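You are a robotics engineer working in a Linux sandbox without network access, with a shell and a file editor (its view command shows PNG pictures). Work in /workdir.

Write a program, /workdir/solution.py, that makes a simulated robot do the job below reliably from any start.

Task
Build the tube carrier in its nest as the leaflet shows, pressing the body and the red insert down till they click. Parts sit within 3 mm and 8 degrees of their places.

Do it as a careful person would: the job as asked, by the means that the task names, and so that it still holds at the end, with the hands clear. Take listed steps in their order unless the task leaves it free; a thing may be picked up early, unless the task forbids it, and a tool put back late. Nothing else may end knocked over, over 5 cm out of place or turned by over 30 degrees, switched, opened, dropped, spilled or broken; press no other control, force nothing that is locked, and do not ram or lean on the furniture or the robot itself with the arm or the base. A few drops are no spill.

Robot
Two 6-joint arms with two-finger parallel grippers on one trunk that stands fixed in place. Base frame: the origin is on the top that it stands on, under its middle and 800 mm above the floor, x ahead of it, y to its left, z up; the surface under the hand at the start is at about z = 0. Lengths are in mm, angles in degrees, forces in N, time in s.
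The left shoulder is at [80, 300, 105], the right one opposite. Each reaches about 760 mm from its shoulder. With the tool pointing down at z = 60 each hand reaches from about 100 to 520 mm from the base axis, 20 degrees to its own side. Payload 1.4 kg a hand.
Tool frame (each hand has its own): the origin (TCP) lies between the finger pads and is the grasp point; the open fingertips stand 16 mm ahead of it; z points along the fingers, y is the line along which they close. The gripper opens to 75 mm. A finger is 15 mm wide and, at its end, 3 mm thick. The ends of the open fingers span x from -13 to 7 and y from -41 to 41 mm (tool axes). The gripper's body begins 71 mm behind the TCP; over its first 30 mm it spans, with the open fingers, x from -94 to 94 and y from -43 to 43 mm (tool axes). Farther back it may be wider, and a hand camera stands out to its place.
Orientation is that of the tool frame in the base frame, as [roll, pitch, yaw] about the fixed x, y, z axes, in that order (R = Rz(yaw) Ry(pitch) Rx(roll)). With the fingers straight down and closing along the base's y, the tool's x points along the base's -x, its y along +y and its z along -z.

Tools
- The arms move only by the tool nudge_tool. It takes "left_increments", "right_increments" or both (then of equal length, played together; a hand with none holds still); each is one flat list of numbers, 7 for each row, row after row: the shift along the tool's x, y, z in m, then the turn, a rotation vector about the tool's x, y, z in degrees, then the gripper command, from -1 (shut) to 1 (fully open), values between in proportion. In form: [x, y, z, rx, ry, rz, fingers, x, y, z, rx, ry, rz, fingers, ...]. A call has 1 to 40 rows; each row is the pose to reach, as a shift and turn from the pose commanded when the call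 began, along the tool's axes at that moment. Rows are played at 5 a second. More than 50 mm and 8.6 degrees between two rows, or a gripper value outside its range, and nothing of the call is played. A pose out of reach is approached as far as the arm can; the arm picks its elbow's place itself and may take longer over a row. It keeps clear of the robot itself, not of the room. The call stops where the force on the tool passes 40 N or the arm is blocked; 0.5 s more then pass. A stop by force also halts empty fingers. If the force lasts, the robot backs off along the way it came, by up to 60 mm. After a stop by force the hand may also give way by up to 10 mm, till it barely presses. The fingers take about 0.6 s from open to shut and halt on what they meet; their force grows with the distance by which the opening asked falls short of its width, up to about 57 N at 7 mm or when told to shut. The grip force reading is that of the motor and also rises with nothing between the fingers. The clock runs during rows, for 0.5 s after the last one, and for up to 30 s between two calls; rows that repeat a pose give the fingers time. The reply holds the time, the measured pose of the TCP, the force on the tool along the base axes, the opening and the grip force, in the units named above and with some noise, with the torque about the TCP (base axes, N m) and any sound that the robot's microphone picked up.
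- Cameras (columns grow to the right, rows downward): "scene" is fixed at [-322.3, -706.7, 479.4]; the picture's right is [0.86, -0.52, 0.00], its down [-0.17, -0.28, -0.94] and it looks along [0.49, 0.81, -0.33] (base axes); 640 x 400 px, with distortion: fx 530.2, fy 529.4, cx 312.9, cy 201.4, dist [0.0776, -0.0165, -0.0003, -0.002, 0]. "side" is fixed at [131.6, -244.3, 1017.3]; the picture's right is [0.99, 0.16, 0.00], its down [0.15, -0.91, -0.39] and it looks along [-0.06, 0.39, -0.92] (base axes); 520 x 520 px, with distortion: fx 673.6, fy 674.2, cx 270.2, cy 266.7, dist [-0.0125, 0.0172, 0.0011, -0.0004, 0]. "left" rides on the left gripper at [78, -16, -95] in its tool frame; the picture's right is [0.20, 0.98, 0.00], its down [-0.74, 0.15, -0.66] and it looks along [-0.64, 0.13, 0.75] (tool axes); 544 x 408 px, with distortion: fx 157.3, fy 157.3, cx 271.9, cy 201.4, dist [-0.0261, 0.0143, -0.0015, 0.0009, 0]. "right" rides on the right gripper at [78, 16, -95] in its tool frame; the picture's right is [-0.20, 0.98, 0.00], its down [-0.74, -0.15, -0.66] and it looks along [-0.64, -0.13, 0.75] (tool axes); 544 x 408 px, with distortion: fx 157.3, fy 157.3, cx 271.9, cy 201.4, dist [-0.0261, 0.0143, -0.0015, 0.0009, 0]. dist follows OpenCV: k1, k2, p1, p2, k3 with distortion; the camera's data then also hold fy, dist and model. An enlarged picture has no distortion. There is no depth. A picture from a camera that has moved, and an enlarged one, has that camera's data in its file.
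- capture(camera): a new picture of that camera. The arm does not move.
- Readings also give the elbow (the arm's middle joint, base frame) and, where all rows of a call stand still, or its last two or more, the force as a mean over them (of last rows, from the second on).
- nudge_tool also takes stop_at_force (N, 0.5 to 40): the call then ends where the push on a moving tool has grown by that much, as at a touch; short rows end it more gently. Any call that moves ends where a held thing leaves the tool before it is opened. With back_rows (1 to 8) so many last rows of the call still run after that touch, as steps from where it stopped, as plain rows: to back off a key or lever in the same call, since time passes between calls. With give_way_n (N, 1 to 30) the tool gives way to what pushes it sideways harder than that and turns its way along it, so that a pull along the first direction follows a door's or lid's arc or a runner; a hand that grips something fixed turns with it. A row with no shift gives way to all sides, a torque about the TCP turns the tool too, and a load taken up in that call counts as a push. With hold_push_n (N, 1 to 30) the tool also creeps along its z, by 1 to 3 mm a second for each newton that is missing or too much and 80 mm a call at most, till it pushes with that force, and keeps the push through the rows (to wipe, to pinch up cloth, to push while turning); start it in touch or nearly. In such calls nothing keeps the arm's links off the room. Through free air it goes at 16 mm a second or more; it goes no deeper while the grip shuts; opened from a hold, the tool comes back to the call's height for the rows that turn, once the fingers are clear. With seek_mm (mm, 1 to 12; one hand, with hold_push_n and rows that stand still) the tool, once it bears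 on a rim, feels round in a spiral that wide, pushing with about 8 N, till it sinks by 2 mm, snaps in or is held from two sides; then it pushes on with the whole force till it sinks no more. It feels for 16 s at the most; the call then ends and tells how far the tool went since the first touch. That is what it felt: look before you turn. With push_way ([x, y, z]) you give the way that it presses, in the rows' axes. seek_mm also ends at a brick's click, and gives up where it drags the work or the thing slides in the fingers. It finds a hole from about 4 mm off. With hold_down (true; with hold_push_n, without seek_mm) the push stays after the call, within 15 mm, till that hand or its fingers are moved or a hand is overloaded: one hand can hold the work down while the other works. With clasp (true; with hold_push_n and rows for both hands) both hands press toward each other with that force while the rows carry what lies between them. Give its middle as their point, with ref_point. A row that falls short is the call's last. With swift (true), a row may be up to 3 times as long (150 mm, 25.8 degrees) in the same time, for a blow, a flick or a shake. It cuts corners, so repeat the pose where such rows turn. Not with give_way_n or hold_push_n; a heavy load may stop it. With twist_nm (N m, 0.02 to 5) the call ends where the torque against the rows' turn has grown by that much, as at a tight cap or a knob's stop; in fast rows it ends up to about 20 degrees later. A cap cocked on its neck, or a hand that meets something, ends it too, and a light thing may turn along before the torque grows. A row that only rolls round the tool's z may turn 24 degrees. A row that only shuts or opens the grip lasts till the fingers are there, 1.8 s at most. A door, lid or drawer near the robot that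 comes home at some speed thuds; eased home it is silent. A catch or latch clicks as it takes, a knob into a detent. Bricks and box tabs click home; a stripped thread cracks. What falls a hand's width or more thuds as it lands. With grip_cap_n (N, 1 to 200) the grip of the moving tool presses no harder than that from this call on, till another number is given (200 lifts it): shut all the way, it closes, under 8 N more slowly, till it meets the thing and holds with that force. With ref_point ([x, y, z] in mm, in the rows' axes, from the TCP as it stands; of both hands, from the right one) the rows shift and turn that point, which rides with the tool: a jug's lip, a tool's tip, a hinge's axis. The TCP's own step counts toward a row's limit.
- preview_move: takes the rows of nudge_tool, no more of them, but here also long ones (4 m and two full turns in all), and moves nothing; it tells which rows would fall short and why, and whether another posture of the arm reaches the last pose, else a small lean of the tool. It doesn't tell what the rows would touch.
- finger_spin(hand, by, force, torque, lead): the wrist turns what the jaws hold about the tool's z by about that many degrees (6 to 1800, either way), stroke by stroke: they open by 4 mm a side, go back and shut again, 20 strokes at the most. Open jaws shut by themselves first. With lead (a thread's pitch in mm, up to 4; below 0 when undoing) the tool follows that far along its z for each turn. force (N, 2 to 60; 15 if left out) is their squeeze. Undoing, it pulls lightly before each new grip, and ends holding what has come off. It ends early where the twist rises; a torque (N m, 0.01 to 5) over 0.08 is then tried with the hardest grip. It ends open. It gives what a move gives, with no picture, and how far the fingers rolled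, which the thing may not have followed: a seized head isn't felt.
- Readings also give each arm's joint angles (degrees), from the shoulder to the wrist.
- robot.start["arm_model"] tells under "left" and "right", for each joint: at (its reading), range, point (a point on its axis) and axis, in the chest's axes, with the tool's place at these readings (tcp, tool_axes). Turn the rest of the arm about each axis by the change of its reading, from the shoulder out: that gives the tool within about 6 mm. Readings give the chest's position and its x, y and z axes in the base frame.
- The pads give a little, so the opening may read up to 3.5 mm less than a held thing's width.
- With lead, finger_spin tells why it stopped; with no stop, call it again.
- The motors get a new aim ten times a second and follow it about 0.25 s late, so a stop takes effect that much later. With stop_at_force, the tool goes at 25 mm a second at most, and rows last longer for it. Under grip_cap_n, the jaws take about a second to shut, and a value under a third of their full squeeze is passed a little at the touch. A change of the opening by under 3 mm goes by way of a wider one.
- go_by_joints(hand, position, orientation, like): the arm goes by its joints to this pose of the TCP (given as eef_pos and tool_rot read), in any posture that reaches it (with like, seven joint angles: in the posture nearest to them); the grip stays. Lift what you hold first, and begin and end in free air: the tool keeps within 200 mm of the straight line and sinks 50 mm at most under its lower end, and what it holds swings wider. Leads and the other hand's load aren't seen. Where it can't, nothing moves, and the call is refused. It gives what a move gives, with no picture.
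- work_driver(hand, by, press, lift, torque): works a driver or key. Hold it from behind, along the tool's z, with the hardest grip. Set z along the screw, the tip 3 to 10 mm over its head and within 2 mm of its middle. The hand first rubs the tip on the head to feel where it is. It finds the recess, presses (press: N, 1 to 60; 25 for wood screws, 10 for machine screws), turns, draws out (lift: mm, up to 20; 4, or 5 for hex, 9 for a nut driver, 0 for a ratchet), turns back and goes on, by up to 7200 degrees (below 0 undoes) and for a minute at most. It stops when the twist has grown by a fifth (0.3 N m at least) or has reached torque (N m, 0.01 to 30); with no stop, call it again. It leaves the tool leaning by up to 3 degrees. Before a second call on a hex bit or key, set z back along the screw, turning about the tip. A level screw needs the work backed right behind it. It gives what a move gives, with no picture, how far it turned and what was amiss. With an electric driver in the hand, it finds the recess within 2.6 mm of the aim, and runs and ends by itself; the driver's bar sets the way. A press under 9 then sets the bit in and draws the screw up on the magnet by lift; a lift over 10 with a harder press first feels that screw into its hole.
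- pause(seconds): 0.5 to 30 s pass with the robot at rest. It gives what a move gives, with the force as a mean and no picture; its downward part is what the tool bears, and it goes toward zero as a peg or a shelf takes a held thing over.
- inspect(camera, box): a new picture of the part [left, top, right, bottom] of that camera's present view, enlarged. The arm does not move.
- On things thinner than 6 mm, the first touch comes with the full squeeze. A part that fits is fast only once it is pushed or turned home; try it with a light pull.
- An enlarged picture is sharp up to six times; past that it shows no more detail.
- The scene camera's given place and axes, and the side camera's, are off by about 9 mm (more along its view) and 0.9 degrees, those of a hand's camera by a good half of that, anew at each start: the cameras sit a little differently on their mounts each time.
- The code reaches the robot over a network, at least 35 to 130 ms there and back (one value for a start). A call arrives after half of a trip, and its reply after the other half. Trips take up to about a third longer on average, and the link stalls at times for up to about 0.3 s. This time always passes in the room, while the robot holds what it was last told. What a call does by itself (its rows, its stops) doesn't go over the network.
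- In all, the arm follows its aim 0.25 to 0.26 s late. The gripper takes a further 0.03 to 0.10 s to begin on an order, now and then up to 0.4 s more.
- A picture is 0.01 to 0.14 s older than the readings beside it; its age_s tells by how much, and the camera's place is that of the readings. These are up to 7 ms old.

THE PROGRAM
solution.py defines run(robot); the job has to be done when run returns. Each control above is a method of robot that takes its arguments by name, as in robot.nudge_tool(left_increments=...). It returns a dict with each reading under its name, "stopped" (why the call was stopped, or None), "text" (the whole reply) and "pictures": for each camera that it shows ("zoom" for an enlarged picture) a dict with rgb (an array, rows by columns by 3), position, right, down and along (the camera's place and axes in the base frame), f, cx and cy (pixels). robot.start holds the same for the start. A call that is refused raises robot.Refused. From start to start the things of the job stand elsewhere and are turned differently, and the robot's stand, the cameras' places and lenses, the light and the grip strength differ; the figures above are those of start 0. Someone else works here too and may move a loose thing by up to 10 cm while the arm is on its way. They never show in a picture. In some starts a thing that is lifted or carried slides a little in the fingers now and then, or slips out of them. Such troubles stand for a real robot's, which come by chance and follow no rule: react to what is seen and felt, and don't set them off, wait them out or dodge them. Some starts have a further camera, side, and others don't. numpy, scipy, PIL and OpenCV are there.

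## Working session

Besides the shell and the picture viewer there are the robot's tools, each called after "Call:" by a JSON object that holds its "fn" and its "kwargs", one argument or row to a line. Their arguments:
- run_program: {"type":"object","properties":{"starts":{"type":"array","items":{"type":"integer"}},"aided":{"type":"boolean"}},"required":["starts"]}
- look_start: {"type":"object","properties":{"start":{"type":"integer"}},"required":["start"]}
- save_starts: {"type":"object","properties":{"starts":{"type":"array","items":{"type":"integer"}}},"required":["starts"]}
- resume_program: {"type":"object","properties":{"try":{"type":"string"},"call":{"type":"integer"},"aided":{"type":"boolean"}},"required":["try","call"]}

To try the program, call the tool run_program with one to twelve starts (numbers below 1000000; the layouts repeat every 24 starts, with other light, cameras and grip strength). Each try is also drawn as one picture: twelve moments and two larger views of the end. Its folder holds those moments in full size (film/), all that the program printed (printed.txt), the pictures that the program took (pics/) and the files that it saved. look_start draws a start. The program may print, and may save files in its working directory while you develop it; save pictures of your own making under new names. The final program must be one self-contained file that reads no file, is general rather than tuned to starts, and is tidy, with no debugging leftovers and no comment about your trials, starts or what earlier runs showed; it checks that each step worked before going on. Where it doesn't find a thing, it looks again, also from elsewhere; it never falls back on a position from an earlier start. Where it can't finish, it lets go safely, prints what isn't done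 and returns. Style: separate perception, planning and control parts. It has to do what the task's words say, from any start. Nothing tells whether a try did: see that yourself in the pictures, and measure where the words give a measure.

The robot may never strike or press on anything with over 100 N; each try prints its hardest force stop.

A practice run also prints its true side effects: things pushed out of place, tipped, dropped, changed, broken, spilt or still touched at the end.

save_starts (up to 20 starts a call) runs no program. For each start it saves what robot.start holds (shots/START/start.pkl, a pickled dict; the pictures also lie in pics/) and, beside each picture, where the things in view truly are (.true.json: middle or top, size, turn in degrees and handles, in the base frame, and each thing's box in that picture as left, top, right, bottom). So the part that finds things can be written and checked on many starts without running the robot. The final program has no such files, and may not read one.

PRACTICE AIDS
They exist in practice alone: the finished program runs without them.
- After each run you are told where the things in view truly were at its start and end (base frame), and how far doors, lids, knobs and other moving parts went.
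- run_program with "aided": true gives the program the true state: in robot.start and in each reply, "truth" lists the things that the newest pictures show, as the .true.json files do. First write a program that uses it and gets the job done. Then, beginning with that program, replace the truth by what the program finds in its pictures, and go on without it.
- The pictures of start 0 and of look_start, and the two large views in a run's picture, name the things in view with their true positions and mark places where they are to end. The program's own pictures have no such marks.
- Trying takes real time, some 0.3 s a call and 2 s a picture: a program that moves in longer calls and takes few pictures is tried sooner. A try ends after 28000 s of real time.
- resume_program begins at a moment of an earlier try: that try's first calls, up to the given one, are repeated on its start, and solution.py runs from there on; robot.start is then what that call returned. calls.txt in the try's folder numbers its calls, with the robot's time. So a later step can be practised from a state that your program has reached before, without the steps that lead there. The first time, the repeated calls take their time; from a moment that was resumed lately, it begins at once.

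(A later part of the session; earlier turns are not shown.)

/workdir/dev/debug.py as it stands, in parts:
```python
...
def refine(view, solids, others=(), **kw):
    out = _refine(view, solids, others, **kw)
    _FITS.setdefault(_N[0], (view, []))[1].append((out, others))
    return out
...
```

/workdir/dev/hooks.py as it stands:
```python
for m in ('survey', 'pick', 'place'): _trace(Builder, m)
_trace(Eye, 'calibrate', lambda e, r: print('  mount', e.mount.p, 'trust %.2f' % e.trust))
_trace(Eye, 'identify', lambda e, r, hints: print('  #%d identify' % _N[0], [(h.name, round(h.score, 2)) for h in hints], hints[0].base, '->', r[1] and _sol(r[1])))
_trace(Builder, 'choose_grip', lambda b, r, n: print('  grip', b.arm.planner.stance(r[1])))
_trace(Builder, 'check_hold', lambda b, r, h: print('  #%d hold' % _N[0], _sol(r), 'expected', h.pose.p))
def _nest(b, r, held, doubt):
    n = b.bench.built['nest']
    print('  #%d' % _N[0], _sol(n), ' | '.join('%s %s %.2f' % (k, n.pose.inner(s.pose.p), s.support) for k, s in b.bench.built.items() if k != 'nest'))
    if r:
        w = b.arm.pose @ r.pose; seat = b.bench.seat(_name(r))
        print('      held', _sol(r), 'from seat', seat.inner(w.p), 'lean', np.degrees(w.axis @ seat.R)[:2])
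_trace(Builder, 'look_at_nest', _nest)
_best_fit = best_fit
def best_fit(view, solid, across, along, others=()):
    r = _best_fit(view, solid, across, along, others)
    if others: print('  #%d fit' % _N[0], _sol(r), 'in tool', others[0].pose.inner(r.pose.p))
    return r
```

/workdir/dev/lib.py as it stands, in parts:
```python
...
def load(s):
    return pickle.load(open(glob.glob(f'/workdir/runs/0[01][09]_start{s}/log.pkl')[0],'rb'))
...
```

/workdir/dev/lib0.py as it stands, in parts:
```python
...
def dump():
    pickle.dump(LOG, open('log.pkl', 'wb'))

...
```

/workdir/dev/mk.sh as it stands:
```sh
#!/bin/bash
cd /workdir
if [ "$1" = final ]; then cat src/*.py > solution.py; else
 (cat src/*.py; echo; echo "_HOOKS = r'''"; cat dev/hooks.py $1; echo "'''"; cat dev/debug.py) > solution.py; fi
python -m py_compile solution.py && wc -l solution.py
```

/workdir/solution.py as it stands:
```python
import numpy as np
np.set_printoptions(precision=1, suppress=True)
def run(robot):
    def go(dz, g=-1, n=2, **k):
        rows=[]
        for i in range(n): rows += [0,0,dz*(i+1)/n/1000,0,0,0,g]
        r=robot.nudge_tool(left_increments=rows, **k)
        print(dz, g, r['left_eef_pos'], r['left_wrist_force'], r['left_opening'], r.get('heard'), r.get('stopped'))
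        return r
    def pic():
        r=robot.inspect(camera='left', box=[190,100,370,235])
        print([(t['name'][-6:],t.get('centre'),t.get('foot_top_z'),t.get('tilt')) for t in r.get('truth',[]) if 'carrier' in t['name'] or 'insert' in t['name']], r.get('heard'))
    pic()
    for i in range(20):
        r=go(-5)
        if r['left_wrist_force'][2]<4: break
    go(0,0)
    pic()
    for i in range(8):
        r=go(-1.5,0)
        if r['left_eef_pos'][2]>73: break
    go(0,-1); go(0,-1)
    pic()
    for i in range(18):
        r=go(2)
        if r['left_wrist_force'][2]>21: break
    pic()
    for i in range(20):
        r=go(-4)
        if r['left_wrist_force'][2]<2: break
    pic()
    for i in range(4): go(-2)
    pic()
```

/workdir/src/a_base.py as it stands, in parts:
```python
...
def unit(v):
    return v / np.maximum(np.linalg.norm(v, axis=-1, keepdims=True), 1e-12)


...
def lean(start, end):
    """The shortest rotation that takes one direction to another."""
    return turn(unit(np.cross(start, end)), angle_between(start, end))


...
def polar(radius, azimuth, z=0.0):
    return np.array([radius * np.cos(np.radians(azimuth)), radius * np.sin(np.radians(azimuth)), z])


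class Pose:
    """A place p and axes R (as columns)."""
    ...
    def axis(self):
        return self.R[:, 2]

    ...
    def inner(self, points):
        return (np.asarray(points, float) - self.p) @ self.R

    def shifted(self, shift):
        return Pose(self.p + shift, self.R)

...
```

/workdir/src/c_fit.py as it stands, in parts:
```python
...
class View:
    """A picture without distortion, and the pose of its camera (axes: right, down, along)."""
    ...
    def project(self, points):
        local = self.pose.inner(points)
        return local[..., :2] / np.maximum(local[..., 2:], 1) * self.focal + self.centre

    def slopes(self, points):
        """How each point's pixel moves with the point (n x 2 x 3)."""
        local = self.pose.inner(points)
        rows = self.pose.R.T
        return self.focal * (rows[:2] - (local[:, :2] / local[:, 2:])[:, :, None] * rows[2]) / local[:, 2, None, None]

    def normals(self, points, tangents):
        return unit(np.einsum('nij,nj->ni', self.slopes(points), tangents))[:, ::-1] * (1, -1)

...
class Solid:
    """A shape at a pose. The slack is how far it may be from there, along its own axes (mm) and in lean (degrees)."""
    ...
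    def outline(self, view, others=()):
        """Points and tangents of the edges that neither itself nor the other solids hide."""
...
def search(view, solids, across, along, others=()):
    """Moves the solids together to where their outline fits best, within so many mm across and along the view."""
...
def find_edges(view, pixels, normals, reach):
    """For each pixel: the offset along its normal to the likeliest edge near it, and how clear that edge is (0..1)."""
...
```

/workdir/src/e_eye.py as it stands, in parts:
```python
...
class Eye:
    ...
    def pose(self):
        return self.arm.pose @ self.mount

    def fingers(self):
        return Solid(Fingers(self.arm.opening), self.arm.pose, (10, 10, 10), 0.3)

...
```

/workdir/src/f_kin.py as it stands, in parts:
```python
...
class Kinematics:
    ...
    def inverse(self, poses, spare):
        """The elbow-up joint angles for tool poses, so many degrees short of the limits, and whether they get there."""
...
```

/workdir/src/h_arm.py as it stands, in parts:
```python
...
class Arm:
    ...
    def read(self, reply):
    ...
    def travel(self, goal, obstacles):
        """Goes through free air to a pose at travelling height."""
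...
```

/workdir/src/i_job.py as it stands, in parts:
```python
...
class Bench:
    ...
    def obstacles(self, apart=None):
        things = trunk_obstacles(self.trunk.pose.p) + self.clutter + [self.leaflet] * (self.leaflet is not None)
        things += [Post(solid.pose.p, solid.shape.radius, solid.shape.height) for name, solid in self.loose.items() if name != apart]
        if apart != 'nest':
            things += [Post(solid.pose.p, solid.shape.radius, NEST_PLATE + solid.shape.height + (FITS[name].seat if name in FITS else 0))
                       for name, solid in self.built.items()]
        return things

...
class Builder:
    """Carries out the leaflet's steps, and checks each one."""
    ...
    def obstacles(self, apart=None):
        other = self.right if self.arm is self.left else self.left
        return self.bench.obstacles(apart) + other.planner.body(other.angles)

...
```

```bash
cd /workdir && cat > dev/an13.py <<'E'
exec(open('dev/lib.py').read())
from scipy.optimize import least_squares
L=pickle.load(open('runs/011_start14/log.pkl','rb'))
st=L[0][2]
class R_: start=st
arm=Arm(R_,'left')
def shot(n):
    for k in range(n,-1,-1):
        if L[k][0] in('nudge_tool','start'): arm.read(L[k][2]); break
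    return View(L[n][2]['pictures']['zoom'],arm.eye.pose)
v=shot(3); f=refine(v,search(v,[arm.eye.fingers()],18,18))[0]; arm.eye.mount=f.pose.inverse()@v.pose
print(arm.eye.mount.p)
data=[]
for n,p in ((62,(183.07,99.3,11.68)),(86,(185.33,99.47,12.05)),(88,(184.85,98.91,10.93)),(108,(183.17,98.96,11.66)),(129,(185.4,99.4,12.2)),(132,(184.1,98.7,11.3)),(167,(184.8,99.27,11.9)),(188,(183.3,98.47,11.58))):
    v=shot(n); fg=[arm.eye.fingers()]
    R=lean(Z,unit(np.array([-.012,.01,1])))
    S=[Solid(SHAPES['nest'],Pose(p,R),(5,5,5),2),Solid(SHAPES['foot'],Pose(np.array(p)+(0.8,-.8,-1.8),R),(3,3,3),.2)]
    S=refine(v,search(v,S,2,3,fg),fg); S=refine(v,S,fg)
    nest,foot=S
    ray=unit(nest.pose.p-v.pose.p); dz=nest.pose.inner(foot.pose.p)[2]
    h=nest.pose.inner(v.pose.p)[2]
    print(n,'sup %.2f %.2f'%(nest.support,foot.support),nest.pose.inner(foot.pose.p),'scale %.4f'%((h-dz)/h), np.degrees(nest.pose.axis[:2]))
    # per-rim residuals
    for s in S:
        P,T=s.outline(v,[o for o in S+fg if o is not s]); q=s.pose.inner(P); N=v.normals(P,T); off,cl=find_edges(v,v.project(P),N,4)
        J=np.einsum('ni,nij->nj',N,v.slopes(P))
        out=[]
        for r,z in s.shape.section:
            m=(abs(np.hypot(q[:,0],q[:,1])-r)<.01)&(abs(q[:,2]-z)<.01)&(cl>.3)
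            if m.sum()>12:
                A=np.c_[(J[m]*(unit(q[m]*(1,1,0))@s.pose.R.T)).sum(1),J[m]@s.pose.axis]
                x=np.linalg.lstsq(np.r_[A,np.eye(2)*1],np.r_[off[m],0,0],rcond=None)[0]
                out.append('(%.1f,%.1f)%+.2f%+.2f'%(r,z,*x))
        print('    ',' '.join(out))
E
python dev/an13.py
```

```text
[ 76.05 -15.45 -95.21]
62 sup 0.79 0.80 [ 0.94 -0.61 -1.95] scale 1.0136 [-0.45  0.32]
     (19.9,0.0)+0.18-0.27 (26.2,0.0)-0.08-0.17 (26.2,5.6)+0.04-0.02 (19.9,5.6)+0.01+0.47
     (18.5,1.7)-0.01+0.10 (18.5,5.2)-0.15-0.28 (18.5,9.4)+0.08+0.20 (18.5,11.8)+0.17+0.74 (18.5,14.8)-0.13-0.25 (18.5,17.0)+0.00-0.03 (13.4,17.0)+0.07-0.00 (13.4,7.2)-0.25+0.61
86 sup 0.88 0.86 [ 0.76 -0.39 -2.19] scale 1.0115 [-0.54  0.37]
     (19.9,0.0)+0.23-0.69 (26.2,0.0)-0.10-0.35 (26.2,5.6)+0.02-0.16 (19.9,5.6)-0.01+0.22
     (18.5,1.7)-0.20-0.64 (18.5,5.2)-0.16+0.04 (18.5,9.4)+0.04+0.31 (18.5,11.8)-0.04-0.14 (18.5,14.8)-0.09-0.11 (18.5,17.0)-0.02+0.01 (13.4,17.0)+0.07+0.03 (13.4,7.2)-0.13+0.16
88 sup 0.74 0.64 [ 0.94 -0.65 -2.02] scale 1.0134 [-0.75  0.83]
     (19.9,0.0)+0.19-0.74 (26.2,0.0)-0.05-0.14 (26.2,5.6)+0.02-0.16 (19.9,5.6)-0.06+0.16
     (18.5,1.7)-0.03+0.02 (18.5,5.2)-0.15-0.38 (18.5,9.4)+0.01+0.02 (18.5,11.8)+0.11+0.36 (18.5,14.8)-0.15-0.19 (18.5,17.0)-0.02-0.08 (13.4,17.0)+0.05+0.04 (13.4,7.2)-0.14+0.12
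108 sup 0.81 0.76 [ 1.25 -1.17 -2.17] scale 1.0140 [-0.54  0.51]
     (19.9,0.0)+0.17-0.34 (26.2,0.0)-0.07-0.13 (26.2,5.6)+0.03-0.13 (19.9,5.6)-0.05+0.33
     (18.5,1.7)-0.19-0.41 (18.5,5.2)-0.14-0.30 (18.5,9.4)+0.01+0.02 (18.5,11.8)+0.14+0.61 (18.5,14.8)-0.12-0.18 (18.5,17.0)+0.00-0.00 (13.4,17.0)+0.19+0.45 (13.4,7.2)+0.09-0.27
129 sup 0.88 0.76 [ 1.2  -1.04 -2.4 ] scale 1.0129 [-0.72  0.53]
     (26.2,0.0)-0.15-0.48 (26.2,5.6)+0.02-0.11 (19.9,5.6)-0.06+0.16
     (18.5,1.7)-0.29-0.89 (18.5,5.2)-0.10-0.07 (18.5,9.4)-0.03-0.05 (18.5,11.8)+0.06+0.68 (18.5,14.8)-0.19-0.26 (18.5,17.0)-0.01+0.01 (13.4,17.0)+0.14+0.45 (13.4,7.2)-0.07+0.29
132 sup 0.82 0.72 [ 1.25 -1.14 -2.02] scale 1.0135 [-0.81  0.64]
     (26.2,0.0)-0.04+0.01 (26.2,5.6)+0.03-0.10 (19.9,5.6)-0.03+0.45
     (18.5,1.7)-0.14-0.31 (18.5,5.2)-0.14-0.37 (18.5,9.4)+0.03+0.10 (18.5,11.8)+0.13+0.62 (18.5,14.8)-0.10-0.14 (18.5,17.0)-0.03-0.09 (13.4,17.0)+0.12+0.20 (13.4,7.2)+0.13-0.43
167 sup 0.78 0.75 [ 1.32 -1.19 -2.27] scale 1.0145 [-0.54  0.59]
     (19.9,0.0)+0.22-1.70 (26.2,0.0)-0.07-0.15 (26.2,5.6)+0.03-0.13 (19.9,5.6)-0.03+0.40
     (18.5,1.7)-0.26-0.68 (18.5,5.2)-0.14-0.31 (18.5,9.4)+0.08+0.16 (18.5,11.8)+0.15+0.57 (18.5,14.8)-0.09-0.11 (18.5,17.0)+0.01-0.01 (13.4,17.0)+0.19+0.43 (13.4,7.2)+0.07-0.01
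188 sup 0.74 0.49 [ 1.26 -1.17 -2.33] scale 1.0146 [-0.87  0.95]
     (19.9,0.0)+0.09-0.84 (26.2,0.0)-0.05-0.20 (26.2,5.6)+0.02-0.18 (19.9,5.6)-0.05+0.31
     (18.5,1.7)-0.22-0.79 (18.5,5.2)-0.10-0.30 (18.5,9.4)-0.08-0.12 (18.5,11.8)+0.18+0.76 (18.5,14.8)-0.07-0.15 (18.5,17.0)+0.04+0.21 (13.4,17.0)+0.12+0.22
```

```bash
cd /workdir && python - <<'E'
import cv2, numpy as np, pickle
L=pickle.load(open('runs/011_start14/log.pkl','rb'))
ims=[]
for n in (24,62,108,167,103,162):
    im=L[n][2]['pictures']['zoom']['rgb'][:,:,::-1]
    ims.append((255*(im/255)**.75).astype('uint8'))
print(ims[0].shape)
cv2.imwrite('dev/a.png',np.vstack([np.hstack(ims[:3]),np.hstack(ims[3:6])]))
E
```

```text
(410, 544, 3)
```

View /workdir/dev/a.png

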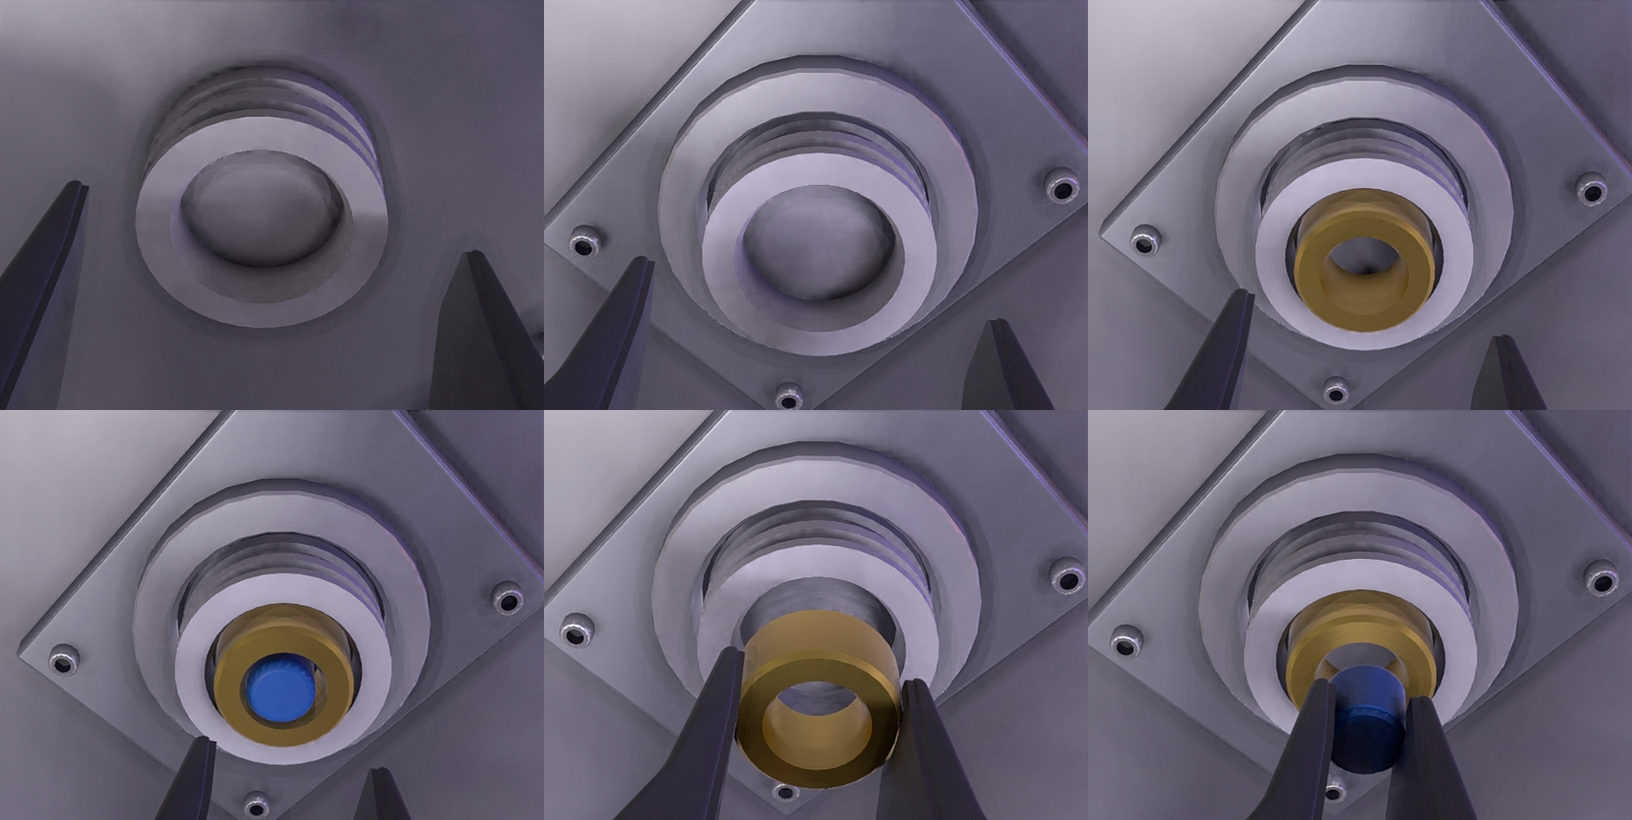

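```bash
cd /workdir && cat > dev/e6.py <<'E'
def _exp(robot):
    b = Builder(robot); arm = b.left
    rng = np.random.default_rng(1)
    def play(shifts, **k):
        o = arm.pose
        arm.play([o.shifted(s) for s in shifts], **k)
    arm.travel(arm.planner.pose((230, -55, 115, 0, 0)), b.obstacles())
    home = arm.pose.p.copy()
    out = {}
    for mode in ('creep', 'hold0', 'hold3', 'half', 'dither', 'stairs'):
        for trial in range(3):
            play([home - arm.pose.p + 10 * Z] * 2)
            goal = home + np.r_[rng.normal(0, 3, 2), -10]
            errs = []
            for it in range(4):
                d = goal - arm.pose.p
                if mode == 'creep':
                    play([d if it == 0 else 0 * d])
                elif mode == 'hold0': play([d])
                elif mode == 'hold3': play([d] * 4)
                elif mode == 'half': play([d * (1 if it == 0 else .6)] * 2)
                elif mode == 'dither':
                    play([d] + [d + polar(a, 120 * i + 180 * (i % 2), 0) for i, a in enumerate((3, 2.5, 2, 1.5, 1, .5))] + [d])
                elif mode == 'stairs':
                    if it: goal = goal - 3 * Z; d = goal - arm.pose.p
                    play([d / 2, d, d])
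                errs.append(arm.pose.p - goal)
            p0 = arm.pose.p
            play([-1.5 * Z * (i + 1) for i in range(8)], stop_at_force=8)
            errs.append(arm.pose.p - goal + 12 * Z)
            out.setdefault(mode, []).append(errs)
            play([12 * Z])
    pickle.dump(out, open('out.pkl', 'wb'))
    for m, e in out.items():
        e = np.array(e)
        print('R', m, 'lat', np.sqrt((e[..., :2] ** 2).sum(2).mean(0)), 'z', e[..., 2].mean(0))
run = _exp
E
dev/mk.sh dev/e6.py
```

```text
1186 solution.py
```

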